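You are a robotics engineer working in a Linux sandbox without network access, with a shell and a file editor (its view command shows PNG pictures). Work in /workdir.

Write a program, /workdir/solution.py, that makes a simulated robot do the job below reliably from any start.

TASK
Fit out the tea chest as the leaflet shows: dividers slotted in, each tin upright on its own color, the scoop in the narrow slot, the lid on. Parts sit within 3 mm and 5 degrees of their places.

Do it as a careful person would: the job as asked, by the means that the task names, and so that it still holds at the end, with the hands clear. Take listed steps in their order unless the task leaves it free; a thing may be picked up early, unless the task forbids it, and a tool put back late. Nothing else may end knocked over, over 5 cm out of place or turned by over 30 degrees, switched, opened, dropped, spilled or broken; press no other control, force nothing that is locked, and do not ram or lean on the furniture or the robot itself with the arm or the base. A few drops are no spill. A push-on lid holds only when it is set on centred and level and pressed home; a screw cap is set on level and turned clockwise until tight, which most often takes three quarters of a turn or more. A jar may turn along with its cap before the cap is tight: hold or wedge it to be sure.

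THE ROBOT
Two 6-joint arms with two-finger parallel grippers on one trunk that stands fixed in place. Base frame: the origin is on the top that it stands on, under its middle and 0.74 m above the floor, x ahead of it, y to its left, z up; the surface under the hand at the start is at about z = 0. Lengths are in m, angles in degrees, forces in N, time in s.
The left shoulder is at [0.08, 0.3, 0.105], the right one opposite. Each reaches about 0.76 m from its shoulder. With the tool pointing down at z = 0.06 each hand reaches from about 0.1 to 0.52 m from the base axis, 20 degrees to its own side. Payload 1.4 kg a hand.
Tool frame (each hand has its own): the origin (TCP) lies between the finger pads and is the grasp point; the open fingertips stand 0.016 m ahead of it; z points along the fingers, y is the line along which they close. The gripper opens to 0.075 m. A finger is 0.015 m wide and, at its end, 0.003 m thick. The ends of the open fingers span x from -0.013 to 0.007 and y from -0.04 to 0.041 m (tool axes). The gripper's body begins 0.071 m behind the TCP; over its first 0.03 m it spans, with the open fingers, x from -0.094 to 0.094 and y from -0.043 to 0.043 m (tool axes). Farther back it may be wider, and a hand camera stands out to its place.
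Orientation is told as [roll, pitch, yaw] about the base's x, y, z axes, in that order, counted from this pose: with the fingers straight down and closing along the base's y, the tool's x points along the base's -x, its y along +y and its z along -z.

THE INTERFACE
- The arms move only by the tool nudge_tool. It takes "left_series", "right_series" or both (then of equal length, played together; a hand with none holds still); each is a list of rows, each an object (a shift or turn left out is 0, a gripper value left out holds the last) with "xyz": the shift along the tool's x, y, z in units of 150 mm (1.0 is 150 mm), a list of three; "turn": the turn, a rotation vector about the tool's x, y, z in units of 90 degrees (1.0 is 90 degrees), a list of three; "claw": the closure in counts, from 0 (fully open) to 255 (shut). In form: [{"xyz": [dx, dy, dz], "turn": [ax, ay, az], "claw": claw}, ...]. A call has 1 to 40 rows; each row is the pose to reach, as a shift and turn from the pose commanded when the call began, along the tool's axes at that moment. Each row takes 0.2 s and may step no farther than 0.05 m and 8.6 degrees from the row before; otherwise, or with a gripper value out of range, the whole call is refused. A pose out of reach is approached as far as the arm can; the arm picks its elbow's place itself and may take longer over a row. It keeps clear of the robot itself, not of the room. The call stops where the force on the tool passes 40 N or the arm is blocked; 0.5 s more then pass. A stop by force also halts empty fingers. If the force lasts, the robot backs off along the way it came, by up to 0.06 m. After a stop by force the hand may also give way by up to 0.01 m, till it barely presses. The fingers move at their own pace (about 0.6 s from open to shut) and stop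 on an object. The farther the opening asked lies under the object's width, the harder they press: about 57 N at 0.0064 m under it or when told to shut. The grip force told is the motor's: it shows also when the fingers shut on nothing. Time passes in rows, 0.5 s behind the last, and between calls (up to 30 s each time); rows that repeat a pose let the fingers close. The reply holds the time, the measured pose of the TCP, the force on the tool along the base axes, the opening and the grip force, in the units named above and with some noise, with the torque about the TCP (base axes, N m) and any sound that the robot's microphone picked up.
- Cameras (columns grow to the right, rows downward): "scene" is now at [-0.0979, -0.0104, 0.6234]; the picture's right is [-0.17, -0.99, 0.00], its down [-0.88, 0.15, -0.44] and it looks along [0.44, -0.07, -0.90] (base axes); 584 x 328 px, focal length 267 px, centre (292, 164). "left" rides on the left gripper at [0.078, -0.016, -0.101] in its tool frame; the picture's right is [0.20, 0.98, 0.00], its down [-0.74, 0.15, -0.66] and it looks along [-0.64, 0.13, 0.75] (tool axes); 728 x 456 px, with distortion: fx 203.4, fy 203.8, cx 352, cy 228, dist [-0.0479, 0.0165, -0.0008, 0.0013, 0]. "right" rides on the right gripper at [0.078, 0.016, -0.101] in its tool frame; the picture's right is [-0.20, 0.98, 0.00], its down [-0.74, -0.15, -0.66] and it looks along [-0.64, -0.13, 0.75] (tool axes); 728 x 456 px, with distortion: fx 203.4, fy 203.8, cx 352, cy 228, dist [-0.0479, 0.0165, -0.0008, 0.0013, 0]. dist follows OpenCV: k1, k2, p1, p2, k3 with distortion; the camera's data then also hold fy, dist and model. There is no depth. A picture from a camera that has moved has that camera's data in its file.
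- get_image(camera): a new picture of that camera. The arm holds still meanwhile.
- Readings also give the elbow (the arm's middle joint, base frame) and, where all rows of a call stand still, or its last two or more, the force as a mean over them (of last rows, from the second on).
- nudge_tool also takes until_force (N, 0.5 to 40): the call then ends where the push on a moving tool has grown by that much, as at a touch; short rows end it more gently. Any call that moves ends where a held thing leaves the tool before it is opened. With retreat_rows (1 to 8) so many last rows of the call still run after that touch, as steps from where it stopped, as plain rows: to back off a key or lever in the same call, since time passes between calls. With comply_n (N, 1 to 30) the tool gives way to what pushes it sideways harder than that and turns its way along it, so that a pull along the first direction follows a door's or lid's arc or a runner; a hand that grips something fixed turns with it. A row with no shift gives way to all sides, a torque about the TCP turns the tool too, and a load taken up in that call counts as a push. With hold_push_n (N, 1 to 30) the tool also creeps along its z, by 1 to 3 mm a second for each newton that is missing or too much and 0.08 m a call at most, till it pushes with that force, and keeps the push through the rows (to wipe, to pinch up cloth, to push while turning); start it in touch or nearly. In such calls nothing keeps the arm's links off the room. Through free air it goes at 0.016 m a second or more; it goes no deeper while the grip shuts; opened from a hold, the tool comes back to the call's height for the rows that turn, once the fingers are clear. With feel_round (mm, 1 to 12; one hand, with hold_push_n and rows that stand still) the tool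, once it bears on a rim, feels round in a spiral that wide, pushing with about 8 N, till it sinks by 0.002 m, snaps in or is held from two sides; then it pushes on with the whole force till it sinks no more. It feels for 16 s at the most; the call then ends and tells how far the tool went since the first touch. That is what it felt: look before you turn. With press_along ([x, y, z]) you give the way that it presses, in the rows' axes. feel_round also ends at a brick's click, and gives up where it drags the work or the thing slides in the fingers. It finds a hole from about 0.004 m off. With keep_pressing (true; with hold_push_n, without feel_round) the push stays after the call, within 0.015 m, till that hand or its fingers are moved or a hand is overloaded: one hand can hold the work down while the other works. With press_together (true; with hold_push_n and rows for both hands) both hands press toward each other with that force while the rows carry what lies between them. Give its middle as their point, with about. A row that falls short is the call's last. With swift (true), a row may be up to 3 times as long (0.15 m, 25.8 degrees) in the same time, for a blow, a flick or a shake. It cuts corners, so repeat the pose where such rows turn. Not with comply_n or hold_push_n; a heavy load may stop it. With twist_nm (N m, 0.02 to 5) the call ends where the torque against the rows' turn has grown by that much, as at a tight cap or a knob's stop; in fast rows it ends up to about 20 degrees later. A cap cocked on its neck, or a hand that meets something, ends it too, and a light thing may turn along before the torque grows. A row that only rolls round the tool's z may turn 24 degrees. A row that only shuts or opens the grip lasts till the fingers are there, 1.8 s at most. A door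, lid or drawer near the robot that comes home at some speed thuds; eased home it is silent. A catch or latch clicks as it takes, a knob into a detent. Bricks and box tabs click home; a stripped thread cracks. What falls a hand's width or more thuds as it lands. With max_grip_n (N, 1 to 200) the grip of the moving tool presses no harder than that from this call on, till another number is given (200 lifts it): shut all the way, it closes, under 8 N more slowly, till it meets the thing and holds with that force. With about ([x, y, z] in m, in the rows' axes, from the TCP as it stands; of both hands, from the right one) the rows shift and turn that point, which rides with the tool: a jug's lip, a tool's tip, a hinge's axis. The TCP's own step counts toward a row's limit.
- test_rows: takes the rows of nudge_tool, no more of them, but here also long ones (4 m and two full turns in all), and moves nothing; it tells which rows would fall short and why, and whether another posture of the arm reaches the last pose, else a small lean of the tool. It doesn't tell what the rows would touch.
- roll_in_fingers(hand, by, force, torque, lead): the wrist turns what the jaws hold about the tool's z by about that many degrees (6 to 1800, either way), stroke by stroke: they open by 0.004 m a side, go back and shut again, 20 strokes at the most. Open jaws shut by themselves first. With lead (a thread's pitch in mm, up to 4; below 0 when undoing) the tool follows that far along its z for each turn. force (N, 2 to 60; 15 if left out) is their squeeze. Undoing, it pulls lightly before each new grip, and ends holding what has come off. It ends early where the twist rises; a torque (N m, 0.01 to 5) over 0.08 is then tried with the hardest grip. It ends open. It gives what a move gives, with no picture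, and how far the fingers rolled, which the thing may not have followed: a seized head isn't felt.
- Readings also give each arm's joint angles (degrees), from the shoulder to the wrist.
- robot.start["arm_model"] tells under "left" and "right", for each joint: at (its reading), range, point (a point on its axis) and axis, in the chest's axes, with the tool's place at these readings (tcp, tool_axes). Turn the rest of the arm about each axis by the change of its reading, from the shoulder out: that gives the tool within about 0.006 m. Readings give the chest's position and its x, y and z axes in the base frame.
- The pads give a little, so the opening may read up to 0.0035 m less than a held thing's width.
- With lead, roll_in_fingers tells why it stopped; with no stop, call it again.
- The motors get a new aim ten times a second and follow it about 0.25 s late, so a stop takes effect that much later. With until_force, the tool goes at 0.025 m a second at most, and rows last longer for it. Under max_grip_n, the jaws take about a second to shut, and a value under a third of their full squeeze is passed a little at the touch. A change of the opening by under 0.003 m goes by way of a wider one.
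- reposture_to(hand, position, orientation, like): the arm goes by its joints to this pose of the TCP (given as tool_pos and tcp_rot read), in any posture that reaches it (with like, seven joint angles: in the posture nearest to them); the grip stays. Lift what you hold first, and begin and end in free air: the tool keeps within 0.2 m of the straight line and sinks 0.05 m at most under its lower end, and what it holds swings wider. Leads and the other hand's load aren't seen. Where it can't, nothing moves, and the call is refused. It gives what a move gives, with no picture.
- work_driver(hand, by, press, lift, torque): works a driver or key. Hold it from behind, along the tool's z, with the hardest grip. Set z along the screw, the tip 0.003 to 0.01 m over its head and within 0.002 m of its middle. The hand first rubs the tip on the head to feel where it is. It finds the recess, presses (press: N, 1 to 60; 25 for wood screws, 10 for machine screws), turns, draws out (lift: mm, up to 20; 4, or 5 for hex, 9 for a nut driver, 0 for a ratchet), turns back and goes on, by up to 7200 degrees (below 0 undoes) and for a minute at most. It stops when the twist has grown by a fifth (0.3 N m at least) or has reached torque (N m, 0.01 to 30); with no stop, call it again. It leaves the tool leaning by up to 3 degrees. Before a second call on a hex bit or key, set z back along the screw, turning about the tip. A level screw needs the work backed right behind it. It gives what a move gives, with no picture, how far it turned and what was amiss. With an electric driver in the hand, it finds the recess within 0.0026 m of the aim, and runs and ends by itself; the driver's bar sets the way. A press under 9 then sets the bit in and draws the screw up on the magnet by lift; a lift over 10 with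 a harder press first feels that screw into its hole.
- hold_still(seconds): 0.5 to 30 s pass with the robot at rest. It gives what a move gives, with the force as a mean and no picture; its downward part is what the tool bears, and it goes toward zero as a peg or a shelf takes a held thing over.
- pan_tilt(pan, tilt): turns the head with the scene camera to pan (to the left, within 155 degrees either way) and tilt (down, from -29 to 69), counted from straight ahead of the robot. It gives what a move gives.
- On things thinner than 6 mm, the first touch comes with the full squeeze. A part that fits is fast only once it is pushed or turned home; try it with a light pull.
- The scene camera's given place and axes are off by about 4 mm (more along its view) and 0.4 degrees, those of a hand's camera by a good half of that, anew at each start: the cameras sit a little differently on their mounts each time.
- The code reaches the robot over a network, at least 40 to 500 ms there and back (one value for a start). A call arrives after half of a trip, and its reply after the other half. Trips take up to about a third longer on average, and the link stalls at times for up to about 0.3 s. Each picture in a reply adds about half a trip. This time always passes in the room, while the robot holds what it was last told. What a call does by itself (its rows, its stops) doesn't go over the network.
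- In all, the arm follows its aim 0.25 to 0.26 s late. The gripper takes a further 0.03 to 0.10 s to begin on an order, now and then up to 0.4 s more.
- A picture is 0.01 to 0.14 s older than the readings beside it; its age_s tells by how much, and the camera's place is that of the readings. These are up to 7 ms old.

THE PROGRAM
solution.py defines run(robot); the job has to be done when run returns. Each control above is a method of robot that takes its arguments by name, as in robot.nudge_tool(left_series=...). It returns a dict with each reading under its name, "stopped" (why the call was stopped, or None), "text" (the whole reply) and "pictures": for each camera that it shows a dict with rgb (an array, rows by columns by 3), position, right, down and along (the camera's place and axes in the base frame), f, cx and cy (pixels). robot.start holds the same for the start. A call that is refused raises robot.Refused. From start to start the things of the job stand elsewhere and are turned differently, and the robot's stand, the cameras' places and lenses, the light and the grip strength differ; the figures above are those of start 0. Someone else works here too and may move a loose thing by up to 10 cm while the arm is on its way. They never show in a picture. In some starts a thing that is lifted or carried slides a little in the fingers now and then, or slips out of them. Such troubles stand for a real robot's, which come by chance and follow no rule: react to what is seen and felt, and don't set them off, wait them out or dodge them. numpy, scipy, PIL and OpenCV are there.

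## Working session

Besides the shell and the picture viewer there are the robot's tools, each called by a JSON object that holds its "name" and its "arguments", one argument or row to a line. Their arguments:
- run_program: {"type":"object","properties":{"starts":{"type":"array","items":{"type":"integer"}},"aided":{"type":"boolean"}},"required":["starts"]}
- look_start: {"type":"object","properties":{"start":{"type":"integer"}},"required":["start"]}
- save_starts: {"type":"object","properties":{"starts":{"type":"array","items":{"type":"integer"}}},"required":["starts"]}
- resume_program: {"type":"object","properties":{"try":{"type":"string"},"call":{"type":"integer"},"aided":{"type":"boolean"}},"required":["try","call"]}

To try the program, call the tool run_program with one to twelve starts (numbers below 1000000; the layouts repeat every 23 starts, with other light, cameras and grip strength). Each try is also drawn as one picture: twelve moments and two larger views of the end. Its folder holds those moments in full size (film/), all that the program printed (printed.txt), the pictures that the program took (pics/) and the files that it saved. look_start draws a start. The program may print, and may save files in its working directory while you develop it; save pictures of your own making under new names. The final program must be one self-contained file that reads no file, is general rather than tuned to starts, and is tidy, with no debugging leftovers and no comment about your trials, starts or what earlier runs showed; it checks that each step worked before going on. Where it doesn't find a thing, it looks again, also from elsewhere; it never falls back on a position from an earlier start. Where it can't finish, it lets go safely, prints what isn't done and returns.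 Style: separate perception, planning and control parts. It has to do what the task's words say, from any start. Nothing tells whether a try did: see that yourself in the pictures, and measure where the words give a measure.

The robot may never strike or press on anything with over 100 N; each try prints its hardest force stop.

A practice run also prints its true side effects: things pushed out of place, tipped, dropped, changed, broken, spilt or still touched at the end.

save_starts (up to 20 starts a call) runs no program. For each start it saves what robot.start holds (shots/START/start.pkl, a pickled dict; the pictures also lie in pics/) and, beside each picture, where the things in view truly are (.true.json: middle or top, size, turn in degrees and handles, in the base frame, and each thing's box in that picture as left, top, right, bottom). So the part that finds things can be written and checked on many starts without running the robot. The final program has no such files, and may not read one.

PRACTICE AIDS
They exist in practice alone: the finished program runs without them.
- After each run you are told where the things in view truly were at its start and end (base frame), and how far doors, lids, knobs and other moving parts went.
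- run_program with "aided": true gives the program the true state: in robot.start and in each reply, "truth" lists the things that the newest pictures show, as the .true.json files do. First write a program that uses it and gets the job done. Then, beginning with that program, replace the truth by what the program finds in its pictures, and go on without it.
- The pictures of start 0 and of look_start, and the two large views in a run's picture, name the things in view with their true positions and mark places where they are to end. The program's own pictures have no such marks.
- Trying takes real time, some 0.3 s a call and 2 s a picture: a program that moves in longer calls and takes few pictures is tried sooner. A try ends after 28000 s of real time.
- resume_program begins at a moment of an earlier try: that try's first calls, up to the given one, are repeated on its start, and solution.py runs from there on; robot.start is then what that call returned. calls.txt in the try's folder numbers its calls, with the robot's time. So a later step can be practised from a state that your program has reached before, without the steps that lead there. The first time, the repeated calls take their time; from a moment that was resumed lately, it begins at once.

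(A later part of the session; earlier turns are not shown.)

View /workdir/view/a.png

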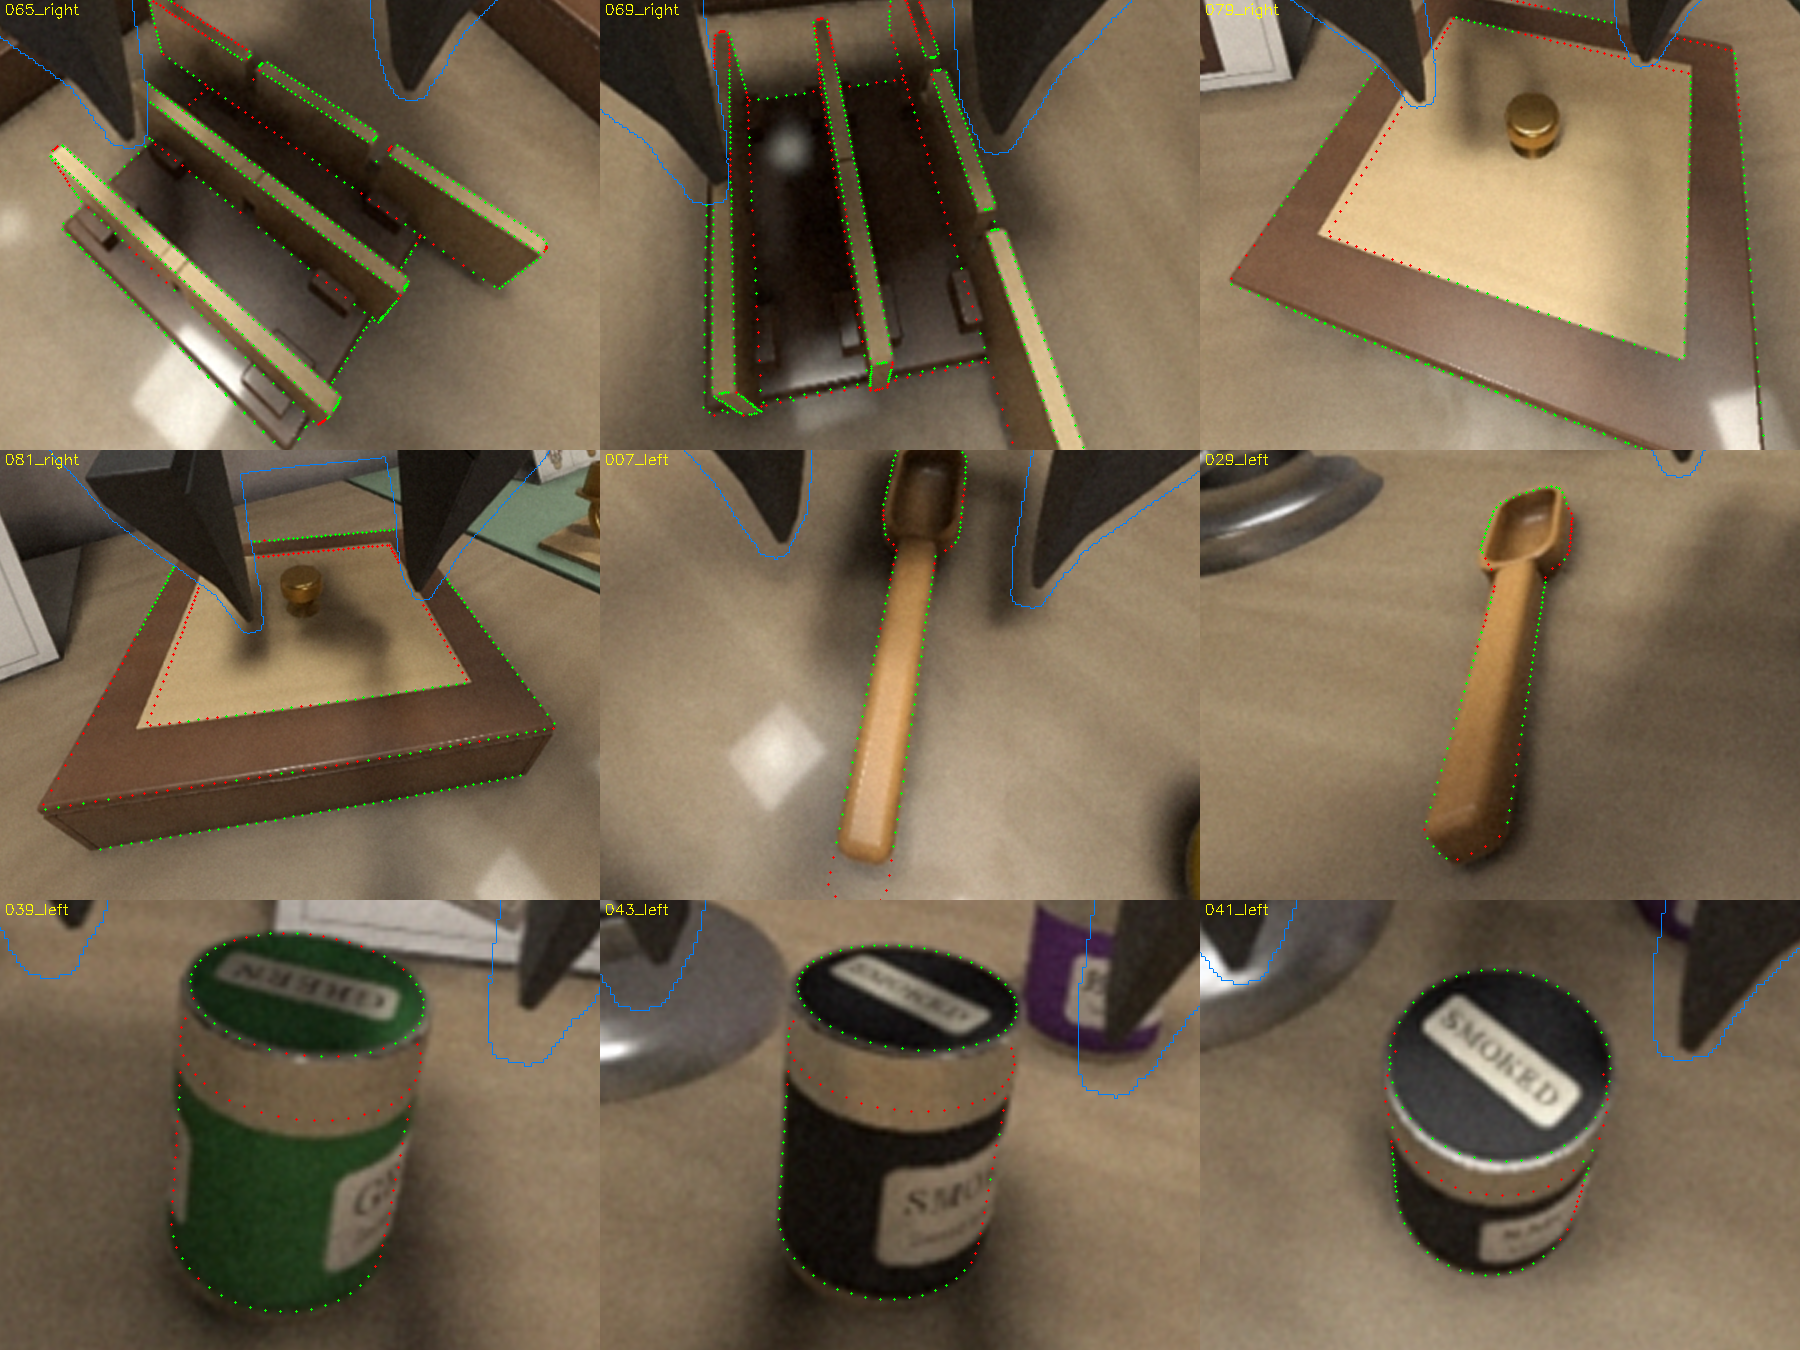

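```bash
cd /workdir && ls -la . src dev runs && cat src/0_head.py src/1_parts.py
```

```text
.:
total 44
drwxr-xr-x  9 agent agent 4096 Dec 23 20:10 .
drwxr-xr-x 22 root  root  4096 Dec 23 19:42 ..
drwxr-xr-x  3 agent agent 4096 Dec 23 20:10 dev
drwxr-xr-x  2 agent agent 4096 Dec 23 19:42 pics
drwxr-xr-x  7 agent agent 4096 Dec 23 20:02 runs
drwxr-xr-x 25 agent agent 4096 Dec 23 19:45 shots
-rw-r--r--  1 agent agent 1438 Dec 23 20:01 solution.py
drwxr-xr-x  2 agent agent 4096 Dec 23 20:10 src
drwxr-xr-x  3 agent agent 4096 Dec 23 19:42 start0
drwxr-xr-x  2 agent agent 4096 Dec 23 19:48 view

dev:
total 392
drwxr-xr-x 3 agent agent   4096 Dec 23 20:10 .
drwxr-xr-x 9 agent agent   4096 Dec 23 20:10 ..
drwxr-xr-x 2 agent agent   4096 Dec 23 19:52 __pycache__
-rw-r--r-- 1 agent agent   4596 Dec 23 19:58 cal_chest.py
-rw-r--r-- 1 agent agent   3531 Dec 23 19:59 chest.pkl
-rw-r--r-- 1 agent agent   2539 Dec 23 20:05 col.py
-rw-r--r-- 1 agent agent    886 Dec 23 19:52 harness.py
-rw-r--r-- 1 agent agent   1865 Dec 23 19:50 kin.py
-rw-r--r-- 1 agent agent   3483 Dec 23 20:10 lib.py
-rw-r--r-- 1 agent agent 332096 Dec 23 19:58 mask_r.npy
-rw-r--r-- 1 agent agent    823 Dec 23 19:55 mont.py
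-rw-r--r-- 1 agent agent   1881 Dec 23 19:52 probe.py
-rw-r--r-- 1 agent agent   1031 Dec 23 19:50 t1.py
-rw-r--r-- 1 agent agent   1281 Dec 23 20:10 t2.py
-rw-r--r-- 1 agent agent   4347 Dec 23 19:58 vis.py

runs:
total 28
drwxr-xr-x 7 agent agent 4096 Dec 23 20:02 .
drwxr-xr-x 9 agent agent 4096 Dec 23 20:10 ..
drwxr-xr-x 3 agent agent 4096 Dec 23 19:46 003_start8
drwxr-xr-x 4 agent agent 4096 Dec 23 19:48 004_start8
drwxr-xr-x 4 agent agent 4096 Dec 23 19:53 005_start8
drwxr-xr-x 4 agent agent 4096 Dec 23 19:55 006_start8
drwxr-xr-x 4 agent agent 4096 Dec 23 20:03 007_start8

src:
total 36
drwxr-xr-x 2 agent agent  4096 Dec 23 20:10 .
drwxr-xr-x 9 agent agent  4096 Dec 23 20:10 ..
-rw-r--r-- 1 agent agent  2903 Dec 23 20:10 0_head.py
-rw-r--r-- 1 agent agent  9748 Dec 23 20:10 1_parts.py
-rw-r--r-- 1 agent agent 10968 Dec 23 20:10 2_perception.py
"""Fits out the tea chest: dividers, tins, scoop and lid, in the leaflet's order.

The scene camera finds the things roughly.  Every grasp and every fit is then steered by a hand
camera, which measures the part and the chest in the same picture, so that the errors of the
arm's readings drop out.  Poses are 4 x 4 matrices in the base frame; lengths are in metres.
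"""
from collections import namedtuple

import cv2
import numpy as np
from scipy.spatial.transform import Rotation

# ======================================================================================
# Geometry
# ======================================================================================

X, Y, Z = np.eye(3)
DEG = np.pi / 180
TOOL_DOWN = np.diag([-1.0, 1.0, -1.0])


def pose(rotation=None, position=None):
    result = np.eye(4)
    if rotation is not None:
        result[:3, :3] = rotation
    if position is not None:
        result[:3, 3] = position
    return result


def turn(vector):
    """Rotation matrix of a rotation vector."""
    return Rotation.from_rotvec(vector).as_matrix()


def turn_of(frame):
    """Rotation vector of a pose."""
    return Rotation.from_matrix(frame[:3, :3]).as_rotvec()


def upright(x=0.0, y=0.0, z=0.0, yaw=0.0):
    c, s = np.cos(yaw), np.sin(yaw)
    return np.array([[c, -s, 0, x], [s, c, 0, y], [0, 0, 1, z], [0, 0, 0, 1.0]])


def yaw_of(frame):
    return np.arctan2(frame[1, 0], frame[0, 0])


def lean_of(frame):
    """Angle between a pose's z axis and the vertical."""
    return np.arccos(np.clip(frame[2, 2], -1, 1))


def inverse(frame):
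    return pose(frame[:3, :3].T, -frame[:3, :3].T @ frame[:3, 3])


def carry(frame, points):
    """Points given in a frame, expressed in that frame's parent."""
    return np.asarray(points) @ frame[:3, :3].T + frame[:3, 3]


def shifted(frame, offset):
    return pose(frame[:3, :3], frame[:3, 3] + offset)


def blend(start, end, share):
    """The pose that lies a share of the way from start to end."""
    rotation = start[:3, :3] @ turn(share * turn_of(inverse(start) @ end))
    return pose(rotation, start[:3, 3] + share * (end[:3, 3] - start[:3, 3]))


def gap_between(a, b):
    """Distance and angle between two poses."""
    return np.linalg.norm(a[:3, 3] - b[:3, 3]), np.linalg.norm(turn_of(inverse(a) @ b))


def nearest_rotation(matrix):
    u, _, v = np.linalg.svd(matrix)
    return u @ v


def grid(xs, ys, zs):
    return np.stack(np.meshgrid(xs, ys, zs, indexing="ij"), -1).reshape(-1, 3).astype(float)


def circle(radius, z, count=48):
    angles = np.arange(count) * 2 * np.pi / count
    return np.stack([radius * np.cos(angles), radius * np.sin(angles), np.full(count, z)], 1)


def box(x0, x1, y0, y1, z0, z1):
    return np.sort([[x0, y0, z0], [x1, y1, z1]], 0)


def corners(solid):
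    return grid(*solid.T)


def ramp(values, low, high):
    return np.clip((values - low) / (high - low), 0, 1)

# ======================================================================================
# What the things look like.  Each has its origin in the middle of its foot.
# ======================================================================================

FLOOR, LEDGE, RIM = 0.008, 0.039, 0.046      # heights in the chest
PITCH, CELLS_Y, SLOT_Y = 0.057, 0.022, -0.0608
TIN_RADIUS, TIN_HEIGHT = 0.0235, 0.060
DIVIDER_HEIGHT, DIVIDER_HALF = 0.038, 0.0025
REST_PITCH, REST_TOP = 0.036, 0.008
LID_TOP, KNOB_TOP, KNOB_RADIUS = 0.042, 0.064, 0.011
HANDLE_HALF, HANDLE_TOP = 0.007, 0.014

# The leaflet's cells, as (column, row), in the order of its steps.
CELLS = {"blue": (1, 1), "green": (0, 1), "red": (-1, 1),
         "black": (1, -1), "purple": (0, -1), "yellow": (-1, -1)}

# Mixes of red, green and blue (relative to the table) in which a thing stands out.
PALE = np.array([1, 1, 1]) / 3
TINTS = {"red": np.array([0.9, -0.5, -0.4]), "green": np.array([-0.9, 1.0, -0.1]),
         "blue": np.array([-0.6, -0.1, 0.7]), "yellow": np.array([0.4, 0.4, -0.8]),
         "purple": np.array([0.2, -1.0, 0.8]), "black": -PALE,
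         "scoop": np.array([1.0, 0.1, -1.1])}


def cell_centre(colour):
    column, row = CELLS[colour]
    return np.array([column * PITCH, CELLS_Y + row * PITCH / 2])


def line(start, end, side, tint=PALE, signed=True, spacing=0.004):
    """Samples of a straight edge: place, direction, the side on which the tint is stronger
    (if signed), tint and that flag, one row each."""
    start, end = np.array(start, float), np.array(end, float)
    length = np.linalg.norm(end - start)
    along = (end - start) / length
    count = int(length / spacing) + 1
    trim = min(0.0015, length / 3)
    steps = np.linspace(trim, length - trim, count) if count > 1 else np.array([length / 2])
    rest = np.tile(np.r_[along, side, tint, signed], (count, 1))
    return np.hstack([start + steps[:, None] * along, rest])


def rectangle(x, y, z, half_x, half_y, tint=PALE, signed=True):
    """A level outline whose inside has more of the tint."""
    return np.vstack(
        [line([x - half_x, y + s * half_y, z], [x + half_x, y + s * half_y, z], -s * Y, tint, signed)
         for s in (-1, 1)] +
        [line([x + s * half_x, y - half_y, z], [x + s * half_x, y + half_y, z], -s * X, tint, signed)
         for s in (-1, 1)])


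def ring(radius, z, tint, side=None, count=48):
    """A level circle that has more of the tint inside, or on the given side."""
    out = circle(1, 0, count)
    sides = -out if side is None else np.tile(side, (count, 1))
    return np.hstack([circle(radius, z, count), np.cross(Z, out), sides,
                      np.tile(np.r_[tint, 1], (count, 1))])


def rounded_block(x0, x1, half_y, z0, z1, corner, bevel):
    """Points on a block with round corners and softened upper and lower edges."""
    points = []
    for angle in np.linspace(0, np.pi / 2, 4):
        inset, rise = bevel * (1 - np.sin(angle)), bevel * (1 - np.cos(angle))
        for z in (z0 + rise, z1 - rise):
            rim = circle(corner - inset, z, 24)
            rim[:, 0] += np.where(rim[:, 0] > 0, x1 - corner, x0 + corner)
            rim[:, 1] += np.where(rim[:, 1] > 0, half_y - corner, corner - half_y)
            points.append(rim)
    return np.vstack(points)


class Shape:
    """A thing's look: fixed edges, rounded lumps (points, tint) whose outlines depend on the
    view, and the boxes that hide its edges."""

    def __init__(self, edges=(), lumps=(), solids=()):
        self.edges = np.vstack([np.zeros((0, 13)), *edges])
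        self.lumps = list(lumps)
        self.solids = np.array(solids).reshape(-1, 2, 3)

    def moved(self, frame):
        """The same shape set into another by a pose that turns it by quarter turns only."""
        edges = self.edges.copy()
        edges[:, :3] = carry(frame, edges[:, :3])
        edges[:, 3:6] = edges[:, 3:6] @ frame[:3, :3].T
        edges[:, 6:9] = edges[:, 6:9] @ frame[:3, :3].T
        return Shape([edges], [(carry(frame, points), tint) for points, tint in self.lumps],
                     [np.sort(carry(frame, solid), 0) for solid in self.solids])

    def __add__(self, other):
        return Shape([self.edges, other.edges], self.lumps + other.lumps,
                     [*self.solids, *other.solids])


def chest_shape(filled=()):
    """The chest; the patches of the filled cells are covered."""
    inner, back, front, groove = 0.0832, 0.0767, -0.0327, 0.003
    lip_x, lip_y, slot_x, slot_half = 0.0899, 0.0834, 0.0874, 0.0201
    top = RIM - 0.0004
    edges = [rectangle(0, 0, top, lip_x, lip_y),
             rectangle(0, 0, LEDGE, 0.095, 0.0885, -PALE),
             rectangle(0, 0, 0, 0.095, 0.0885, -PALE),
             rectangle(0, SLOT_Y, top, slot_x, slot_half, -PALE)]
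    for colour in CELLS:
        if colour not in filled:
            edges += [rectangle(*cell_centre(colour), FLOOR, 0.0222, 0.0222),
                      rectangle(*cell_centre(colour), FLOOR, 0.0195, 0.0195, -PALE)]
    walls = [(s * X, s * inner * X, Y, [front, CELLS_Y, back]) for s in (-1, 1)]
    walls += [(s * Y, y * Y, X, [-inner, -PITCH / 2, PITCH / 2, inner])
              for s, y in ((1, back), (-1, front))]
    for out, face, along, stops in walls:
        for i, (a, b) in enumerate(zip(stops, stops[1:])):
            a, b = a + groove * (i > 0), b - groove * (i < len(stops) - 2)
            edges.append(line(face + a * along + top * Z, face + b * along + top * Z, out))
        for stop in stops[1:-1]:
            for s in (-1, 1):
                mouth = face + (stop + s * groove) * along + top * Z
                edges += [line(mouth, mouth + 0.004 * out, s * along),
                          line(mouth, mouth - 0.033 * Z, s * along)]
    solids = [box(-0.095, 0.095, -0.0885, 0.0885, 0, FLOOR),
              box(-lip_x, lip_x, back, lip_y, 0, top),
              box(-lip_x, lip_x, SLOT_Y + slot_half, front, 0, top),
              box(-lip_x, lip_x, -lip_y, SLOT_Y - slot_half, 0, top)]
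    for s in (-1, 1):
        solids += [box(s * inner, s * lip_x, front, lip_y, 0, top),
                   box(s * slot_x, s * lip_x, -lip_y, lip_y, 0, top),
                   box(s * lip_x, s * 0.095, -0.0885, 0.0885, 0, LEDGE),
                   box(-0.095, 0.095, s * lip_y, s * 0.0885, 0, LEDGE)]
    return Shape(edges, solids=solids)


def divider_shape(half_length, top_notches=(), bottom_notches=()):
    half, top, notch = DIVIDER_HALF, DIVIDER_HEIGHT, 0.003

    def pieces(notches):
        stops = [-half_length] + [x + s * notch for x in notches for s in (-1, 1)] + [half_length]
        return list(zip(stops[::2], stops[1::2]))

    edges, solids = [], []
    for a, b in pieces(top_notches):
        edges += [line([a, s * half, top], [b, s * half, top], -s * Y, spacing=0.002) for s in (-1, 1)]
        edges += [line([x, -half, top], [x, half, top], s * X, spacing=0.001)
                  for x, s in ((a, 1), (b, -1))]
        solids.append(box(a, b, -half, half, top / 2, top))
    for a, b in pieces(bottom_notches):
        edges += [line([a, s * half, 0], [b, s * half, 0], Z, signed=False) for s in (-1, 1)]
        solids.append(box(a, b, -half, half, 0, top / 2))
    for s in (-1, 1):
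        end = s * half_length
        edges += [line([end, y, 0], [end, y, top], -s * X, signed=False, spacing=0.003)
                  for y in (-half, half)]
        edges.append(line([end, -half, 0], [end, half, 0], Z, signed=False, spacing=0.0015))
    solids.append(box(-half_length, half_length, -half, half, top / 2 - 0.001, top / 2 + 0.001))
    return Shape(edges, solids=solids)


def rest_shape():
    edges = [rectangle(0, 0, z, 0.055, 0.05, -PALE) for z in (0.001, REST_TOP - 0.001)]
    return Shape(edges, solids=[box(-0.055, 0.055, -0.05, 0.05, 0, REST_TOP - 0.001)])


def tin_shape(colour):
    tint, band, body = TINTS[colour], 0.048, 0.023
    cap = np.vstack([circle(TIN_RADIUS, band), circle(TIN_RADIUS, TIN_HEIGHT)])
    can = np.vstack([circle(body, 0.002), circle(body, band + 0.002)])
    core = [box(-0.021, 0.021, -0.009, 0.009, 0, TIN_HEIGHT - 0.001),
            box(-0.009, 0.009, -0.021, 0.021, 0, TIN_HEIGHT - 0.001),
            box(-0.016, 0.016, -0.016, 0.016, 0, TIN_HEIGHT - 0.001)]
    return Shape([ring(0.0222, TIN_HEIGHT, tint), ring(TIN_RADIUS, band, tint, -Z)],
                 [(can, tint), (cap, None)], core)


def scoop_shape():
    tint = TINTS["scoop"]
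    handle = rounded_block(-0.075, 0.034, HANDLE_HALF, 0, HANDLE_TOP, 0.004, 0.003)
    bowl = rounded_block(0.03, 0.075, 0.015, 0, 0.018, 0.01, 0.002)
    return Shape(lumps=[(handle, tint), (bowl, tint)])


def lid_shape():
    edges = [rectangle(0, 0, LID_TOP, 0.07, 0.0635),
             rectangle(0, 0, LID_TOP, 0.095, 0.0885, -PALE, signed=False),
             rectangle(0, 0, 0, 0.095, 0.0885, -PALE)]
    return Shape(edges, solids=[box(-0.095, 0.095, -0.0885, 0.0885, 0, LID_TOP)])


# A finger's section at several depths along the tool: (z, thickness, least x, greatest x).
FINGER = [(0.016, 0.003, -0.008, 0.007), (-0.012, 0.0065, -0.031, 0.008),
          (-0.050, 0.022, -0.080, 0.009), (-0.072, 0.025, -0.094, 0.009)]
HAND_BODY = box(-0.094, 0.012, -0.047, 0.047, -0.105, -0.061)
HAND_MOTOR = box(-0.078, -0.010, -0.034, 0.034, -0.20, -0.105)
HAND_CAMERA = box(0.062, 0.100, -0.036, 0.036, -0.125, -0.088)


def finger_pieces(opening):
    """The corner points of the convex pieces of both fingers, in the tool frame."""
    pieces = []
    for side in (-1, 1):
        sections = [grid([x0, x1], [side * opening / 2, side * (opening / 2 + thick)], [z])
                    for z, thick, x0, x1 in FINGER]
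        pieces += [np.vstack(pair) for pair in zip(sections, sections[1:])]
    return pieces
```

```bash
cd /workdir && cat src/2_perception.py dev/lib.py dev/harness.py
```

```text
# ======================================================================================
# Perception
# ======================================================================================

Fit = namedtuple("Fit", "pose support points")


class View:
    """A picture with its camera.  Its colours are counted relative to the table's."""

    TABLE = grid(np.arange(0.0, 0.52, 0.008), np.arange(-0.6, 0.6, 0.008), [0.0])

    def __init__(self, picture, mount_error=np.eye(4)):
        axes = np.array([picture["right"], picture["down"], picture["along"]], float).T
        self.pose = pose(nearest_rotation(axes), picture["position"]) @ mount_error
        self.focal = np.array([picture["f"], picture.get("fy", picture["f"])], float)
        self.centre = np.array([picture["cx"], picture["cy"]], float)
        self.distortion = picture.get("dist", [0.0] * 5)
        self.rgb = cv2.GaussianBlur(np.asarray(picture["rgb"], np.float32), (0, 0), 0.6)
        self.size = np.array(self.rgb.shape[1::-1])
        self.blocked = np.zeros(self.rgb.shape[:2], np.uint8)
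        self._relative = None
        self._maps = {}

    def rays(self, points):
        """Undistorted picture coordinates of points, and their depths."""
        local = carry(inverse(self.pose), points)
        return local[..., :2] / np.maximum(local[..., 2:], 1e-3), local[..., 2]

    def pixels(self, points):
        flat = np.clip(self.rays(points)[0], -4, 4)
        x, y = flat[..., 0], flat[..., 1]
        k1, k2, p1, p2, k3 = self.distortion
        r2 = x * x + y * y
        gain = 1 + r2 * (k1 + r2 * (k2 + r2 * k3))
        bent = np.stack([x * gain + 2 * p1 * x * y + p2 * (r2 + 2 * x * x),
                         y * gain + p1 * (r2 + 2 * y * y) + 2 * p2 * x * y], -1)
        return bent * self.focal + self.centre

    def shows(self, points, blocked=None):
        """Which points lie in the picture and aren't behind something that was marked."""
        pixels = np.rint(self.pixels(points)).astype(int)
        inside = ((pixels >= 3) & (pixels < self.size - 3)).all(-1) & (self.rays(points)[1] > 0.02)
        pixels = np.clip(pixels, 0, self.size - 1)
        blocked = self.blocked if blocked is None else blocked
        return inside & (blocked[pixels[..., 1], pixels[..., 0]] == 0)

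    def covered(self, bodies, margin=2):
        """The blocked pixels, together with those near the outlines of convex bodies."""
        blocked = self.blocked.copy()
        for points in bodies:
            points = points[self.rays(points)[1] > 0.005]
            if len(points) < 3:
                continue
            hull = points[cv2.convexHull(self.rays(points)[0].astype(np.float32), returnPoints=False)[:, 0]]
            shares = np.linspace(0, 1, 6, endpoint=False)[:, None]
            rim = hull[:, None] + shares * (np.roll(hull, -1, 0) - hull)[:, None]
            outline = np.clip(self.pixels(rim.reshape(-1, 3)), -4000, 4000).round().astype(np.int32)
            cv2.fillPoly(blocked, [outline], 1)
            cv2.polylines(blocked, [outline], True, 1, 2 * margin + 1)
        return blocked

    def block_hand(self, tool, opening, margin=4):
        pieces = finger_pieces(opening) + [corners(HAND_BODY), corners(HAND_MOTOR)]
        self.blocked = self.covered([carry(tool, piece) for piece in pieces], margin)

    @property
    def relative(self):
        if self._relative is None:
            spots = np.rint(self.pixels(self.TABLE[self.shows(self.TABLE)])).astype(int)
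            colours = self.rgb[spots[:, 1], spots[:, 0]] if len(spots) > 50 else self.rgb.reshape(-1, 3)
            self._relative = (self.rgb + 8) / (np.median(colours, 0).astype(np.float32) + 8)
        return self._relative

    def likeness(self, name):
        """A picture of how much each pixel looks like a colour or a material."""
        if not self._maps:
            logs = np.log(self.relative)
            a, b, light = logs[..., 0] - logs[..., 1], logs[..., 2] - logs[..., 1], logs.mean(2)
            neutral = ramp(a, 0.04, -0.03) * ramp(a, -0.32, -0.22) * ramp(b, -0.02, 0.06) * ramp(b, 0.42, 0.3)
            self._maps = {
                "red": ramp(a, 0.25, 0.5) * ramp(b, 0.45, 0.3),
                "green": ramp(a, -0.2, -0.4) * ramp(b, 0.12, -0.02),
                "blue": ramp(b - a, 0.45, 0.75) * ramp(a, 0.0, -0.15) * ramp(b, 0.1, 0.25),
                "yellow": ramp(b, -0.3, -0.55) * ramp(a, 0.25, 0.15) * ramp(a, -0.25, -0.15),
                "purple": ramp(b, 0.28, 0.5) * ramp(a, -0.02, 0.1),
                "black": neutral * ramp(light, -0.3, -0.6),
                "white": neutral * ramp(light, -0.2, 0.1),
                "scoop": ramp(a - b, 0.15, 0.35) * ramp(a, 0.03, 0.1) * ramp(b, -0.06, -0.16),
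                "walnut": ramp(a, 0.03, 0.12) * ramp(light, -0.15, -0.4) * ramp(a, 0.55, 0.4),
                "maple": ramp(light, -0.1, 0.25) * ramp(b, 0.05, -0.03) * ramp(b, -0.35, -0.25)
                * ramp(a, 0.14, 0.08) * ramp(a, -0.14, -0.08),
                "table": ramp(np.hypot(a, b), 0.16, 0.08) * ramp(light, -0.6, -0.35),
            }
        return self._maps[name]


def hidden_by(solids, points, eye, slack=0.0004):
    """Which points are hidden from the eye by boxes."""
    if not len(solids) or not len(points):
        return np.zeros(len(points), bool)
    way = eye - points
    way = np.where(np.abs(way) < 1e-9, 1e-9, way)[:, None]
    a = (solids[:, 0] + slack - points[:, None]) / way
    b = (solids[:, 1] - slack - points[:, None]) / way
    enter, leave = np.minimum(a, b).max(2), np.maximum(a, b).min(2)
    return ((leave > np.maximum(enter, 0)) & (enter < 1)).any(1)


def lump_outlines(view, shape, frame, spacing=0.003):
    """Edge samples along the outer outline of a shape's lumps, in the shape's frame."""
    hulls = []
    for points, _ in shape.lumps:
        flat = view.rays(carry(frame, points))[0].astype(np.float32)
        order = cv2.convexHull(flat, returnPoints=False)[:, 0]
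        hulls.append((points[order], flat[order]))
    found = [np.zeros((0, 13))]
    for i, (points, tint) in enumerate(shape.lumps):
        if tint is None:
            continue
        rim = np.vstack([hulls[i][0], hulls[i][0][:1]])
        lengths = np.linalg.norm(np.diff(rim, axis=0), axis=1)
        ends = np.cumsum(lengths)
        marks = np.arange(spacing / 2, ends[-1], spacing)
        piece = np.searchsorted(ends, marks)
        along = (rim[piece + 1] - rim[piece]) / lengths[piece, None]
        places = rim[piece + 1] - (ends[piece] - marks)[:, None] * along
        keep = np.ones(len(places), bool)
        flat = view.rays(carry(frame, places))[0]
        for other, (_, outline) in enumerate(hulls):
            if other != i:
                keep &= [cv2.pointPolygonTest(outline, (float(x), float(y)), True) < -0.008 for x, y in flat]
        found.append(np.hstack([places, along, points.mean(0) - places,
                                np.tile(np.r_[tint, 1], (len(places), 1))])[keep])
    return np.vstack(found)


def match_edges(view, edges, frame, radius):
    """Looks across each edge sample for the edge in the picture.  Gives the pixel found, the
    edge's normal there and its contrast."""
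    places = carry(frame, edges[:, :3])
    here = view.pixels(places)
    tangent = view.pixels(places + 1e-4 * edges[:, 3:6] @ frame[:3, :3].T) - here
    length = np.linalg.norm(tangent, axis=1, keepdims=True)
    tangent /= length + 1e-12
    normal = tangent[:, ::-1] * [-1, 1]
    side = view.pixels(places + 1e-4 * edges[:, 6:9] @ frame[:3, :3].T) - here
    normal *= np.where((side * normal).sum(1) < 0, -1, 1)[:, None]

    steps = np.arange(-radius - 1, radius + 1.01, 0.5)
    profile = 0
    for offset in (-1, 0, 1):
        spots = ((here + offset * tangent)[:, None] + steps[:, None] * normal[:, None]).astype(np.float32)
        profile = profile + cv2.remap(view.relative, spots, None, cv2.INTER_CUBIC) / 3
    profile = np.einsum("nsc,nc->ns", profile, edges[:, 9:12])
    slope, steps = profile[:, 2:] - profile[:, :-2], steps[1:-1]
    slope = np.where(edges[:, 12:] > 0, slope, np.abs(slope))
    peak = (slope[:, 1:-1] >= slope[:, :-2]) & (slope[:, 1:-1] > slope[:, 2:])
    merit = np.sqrt(np.maximum(slope[:, 1:-1], 0)) * np.exp(-0.5 * (steps[1:-1] / radius) ** 2)
    best, rows = np.argmax(merit * peak, 1) + 1, np.arange(len(edges))
    a, b, c = slope[rows, best - 1], slope[rows, best], slope[rows, best + 1]
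    offsets = steps[best] + 0.25 * np.clip((a - c) / np.minimum(a - 2 * b + c, -1e-9), -1, 1)
    return here + offsets[:, None] * normal, normal, b * peak[rows, best - 1]


def fit_shape(view, shape, guess, spread, radii=(6, 4, 2.5, 1.5, 1.5), pivot=None, start=None,
              blocked=None, walls=None):
    """Moves a shape till its edges lie on those in the picture.

    spread holds how far it may be from the guess (three shifts, three turns, in the axes of the
    pivot); start is the first such offset to try; walls, a pose with boxes, may hide edges.
    The support of the result is the share of the visible edges that were found in place.
    """
    pivot = guess if pivot is None else pivot
    stiffness = np.diag(1 / np.square(spread))
    offset = np.zeros(6) if start is None else np.array(start, float)
    link, eye = inverse(pivot) @ guess, view.pose[:3, 3]

    def placed():
        return pivot @ pose(turn(offset[3:]), offset[:3]) @ link

    for radius in radii:
        frame = placed()
        edges = shape.edges[~hidden_by(shape.solids, shape.edges[:, :3], carry(inverse(frame), eye))]
        edges = np.vstack([edges, lump_outlines(view, shape, frame)])
        places = carry(frame, edges[:, :3])
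        seen = view.shows(places, blocked)
        if walls is not None:
            back = inverse(walls[0])
            seen &= ~hidden_by(walls[1], carry(back, places), carry(back, eye))
        if seen.sum() < 12:
            return Fit(guess, 0.0, 0)
        edges, places = edges[seen], places[seen]
        found, normal, contrast = match_edges(view, edges, frame, radius)
        trust = ramp(contrast, 0.015, 0.1)
        here = view.pixels(places)
        pull = np.stack([((view.pixels(places + 1e-5 * axis) - here) * normal).sum(1) / 1e-5
                         for axis in pivot[:3, :3].T], 1)
        arms = carry(inverse(pivot), places) - offset[:3]
        jacobian = np.hstack([pull, np.cross(arms, pull)])
        misfit = ((here - found) * normal).sum(1)
        for scale in (0.8, 0.5, 0.35, 0.35):
            weight = trust / (1 + (misfit / (scale * radius)) ** 2) ** 2 / (0.3 * radius) ** 2
            change = -np.linalg.solve(jacobian.T @ (jacobian * weight[:, None]) + stiffness,
                                      jacobian.T @ (weight * misfit) + stiffness @ offset)
            offset += change
            misfit += jacobian @ change
    agreeing = int(((np.abs(misfit) < 0.7) & (contrast > 0.03)).sum())
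    return Fit(placed(), agreeing / len(edges), agreeing)
"""dev: load the src parts as one module namespace"""
import glob, sys, types, pickle, json
sys.path.insert(0,'/workdir/dev')
def source(): return '\n'.join(open(f).read() for f in sorted(glob.glob('/workdir/src/*.py')))
_ns={}
for _f in sorted(glob.glob('/workdir/src/*.py')): exec(compile(open(_f).read(),_f,'exec'),globals())
from harness import load
np.set_printoptions(precision=3,suppress=True,linewidth=200)
def read_pose(r,h): return pose(Rotation.from_euler('xyz',r[h+'_tcp_rot'],degrees=True).as_matrix()@TOOL_DOWN,r[h+'_tool_pos'])
def true_pose(t): return upright(t['centre'][0],t['centre'][1],t['foot_top_z'][0],t['yaw']*DEG)
def run_views(d):
    L=load(d); fs=[f for f in sorted(glob.glob(d+'/pics/*.png'),key=lambda f:int(f.split('/')[-1].split('_')[0])) if not f.split('/')[-1].startswith('000_')]
    out=[]; last=None; i=0
    for n,name,kw,r in L:
        if name=='note': continue
        if 'left_tool_pos' in r: last=r
        if name=='get_image':
            c=kw['camera']; p=dict(r['pictures'][c]); p['rgb']=cv2.imread(fs[i])[:,:,::-1].copy(); v=View(p); v.name=fs[i].split('/')[-1][:-4]; v.cam=c; v.state=last; v.truth=r.get('truth'); v.pic=p; v.n=n
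            if c!='scene': v.tool=read_pose(last,c); v.block_hand(v.tool,last[c+'_width'])
            out.append(v); i+=1
    return out
def overlay(v,items,scale=2,crop=None,blocked=None,gamma=1.0):
    im=(255*(v.pic['rgb'][:,:,::-1]/255.)**gamma).astype(np.uint8); im=cv2.resize(im,None,fx=scale,fy=scale,interpolation=cv2.INTER_CUBIC)
    b=v.blocked if blocked is None else blocked
    cs,_=cv2.findContours(cv2.resize(b,im.shape[1::-1],interpolation=cv2.INTER_NEAREST),cv2.RETR_LIST,cv2.CHAIN_APPROX_SIMPLE); cv2.drawContours(im,cs,-1,(255,128,0),1)
    allp=[]
    for shape,T in items:
        e=shape.edges[~hidden_by(shape.solids,shape.edges[:,:3],carry(inverse(T),v.pose[:3,3]))]; e=np.vstack([e,lump_outlines(v,shape,T)]); e=e[v.shows(carry(T,e[:,:3]),b)]
        if not len(e): continue
        f,n,c=match_edges(v,e,T,1.5); u=v.pixels(carry(T,e[:,:3])); r=((u-f)*n).sum(1); allp.append(u)
        for p,x,k in zip(u,r,c):
            x0,y0=((p+0.5)*scale-0.5).round().astype(int); cv2.circle(im,(int(x0),int(y0)),1,(0,255,0) if abs(x)<0.7 and k>0.03 else (0,0,255),-1)
    if crop and allp:
        u=np.vstack(allp); c=(u.min(0)+u.max(0))/2; x0=int(np.clip(c[0]-crop[0]/2,0,v.size[0]-crop[0])*scale); y0=int(np.clip(c[1]-crop[1]/2,0,v.size[1]-crop[1])*scale); im=im[y0:y0+int(crop[1]*scale),x0:x0+int(crop[0]*scale)]
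    elif crop: im=im[:int(crop[1]*scale),:int(crop[0]*scale)]
    im=im[::-1,::-1].copy() if v.cam!='scene' else im.copy()
    cv2.putText(im,v.name,(4,14),0,0.5,(0,255,255)); return im
def tile(ims,cols,out):
    ims=list(ims)
    while len(ims)%cols: ims.append(np.zeros_like(ims[0]))
    cv2.imwrite(out,np.vstack([np.hstack(ims[i:i+cols]) for i in range(0,len(ims),cols)]))
def shot(i,c):
    s=pickle.load(open(f'/workdir/shots/{i}/start.pkl','rb')); v=View(s['pictures'][c]); v.pic=s['pictures'][c]; v.cam=c; v.name=f'{i}{c}'; v.state=s
    v.truth=json.load(open(f'/workdir/shots/{i}/pics/000_{c}.true.json'))['things']
    if c!='scene': v.tool=read_pose(s,c)
    return v
def multi(v,shape,guess,spread,n=12,seed=0,**kw):
    rng=np.random.default_rng(seed); best=None
    for k in range(n):
        f=fit_shape(v,shape,guess,spread,start=rng.normal(size=6)*np.array(spread)*0.6*(k>0),**kw)
        if best is None or f.points>best.points: best=f
    return best
import pickle, time, numpy as np
class Spy:
    """Wraps the robot and records every call."""
    def __init__(s,robot):
        s._r=robot; s.start=robot.start; s.Refused=robot.Refused
        s._f=open('log.pkl','wb'); s._n=0; s._dump('start',{},robot.start)
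    def _dump(s,name,kw,r):
        r=dict(r); r['pictures']={c:{k:v for k,v in p.items() if k!='rgb'} for c,p in r.get('pictures',{}).items()}
        pickle.dump((s._n,name,kw,r),s._f); s._f.flush()
    def note(s,tag,data):
        pickle.dump((s._n,'note',tag,data),s._f); s._f.flush()
    def __getattr__(s,name):
        f=getattr(s._r,name)
        def g(**kw):
            s._n+=1
            r=f(**kw); s._dump(name,kw,r); return r
        return g
def load(d):
    out=[]
    with open(d+'/log.pkl','rb') as f:
        while True:
            try: out.append(pickle.load(f))
            except EOFError: return out
```

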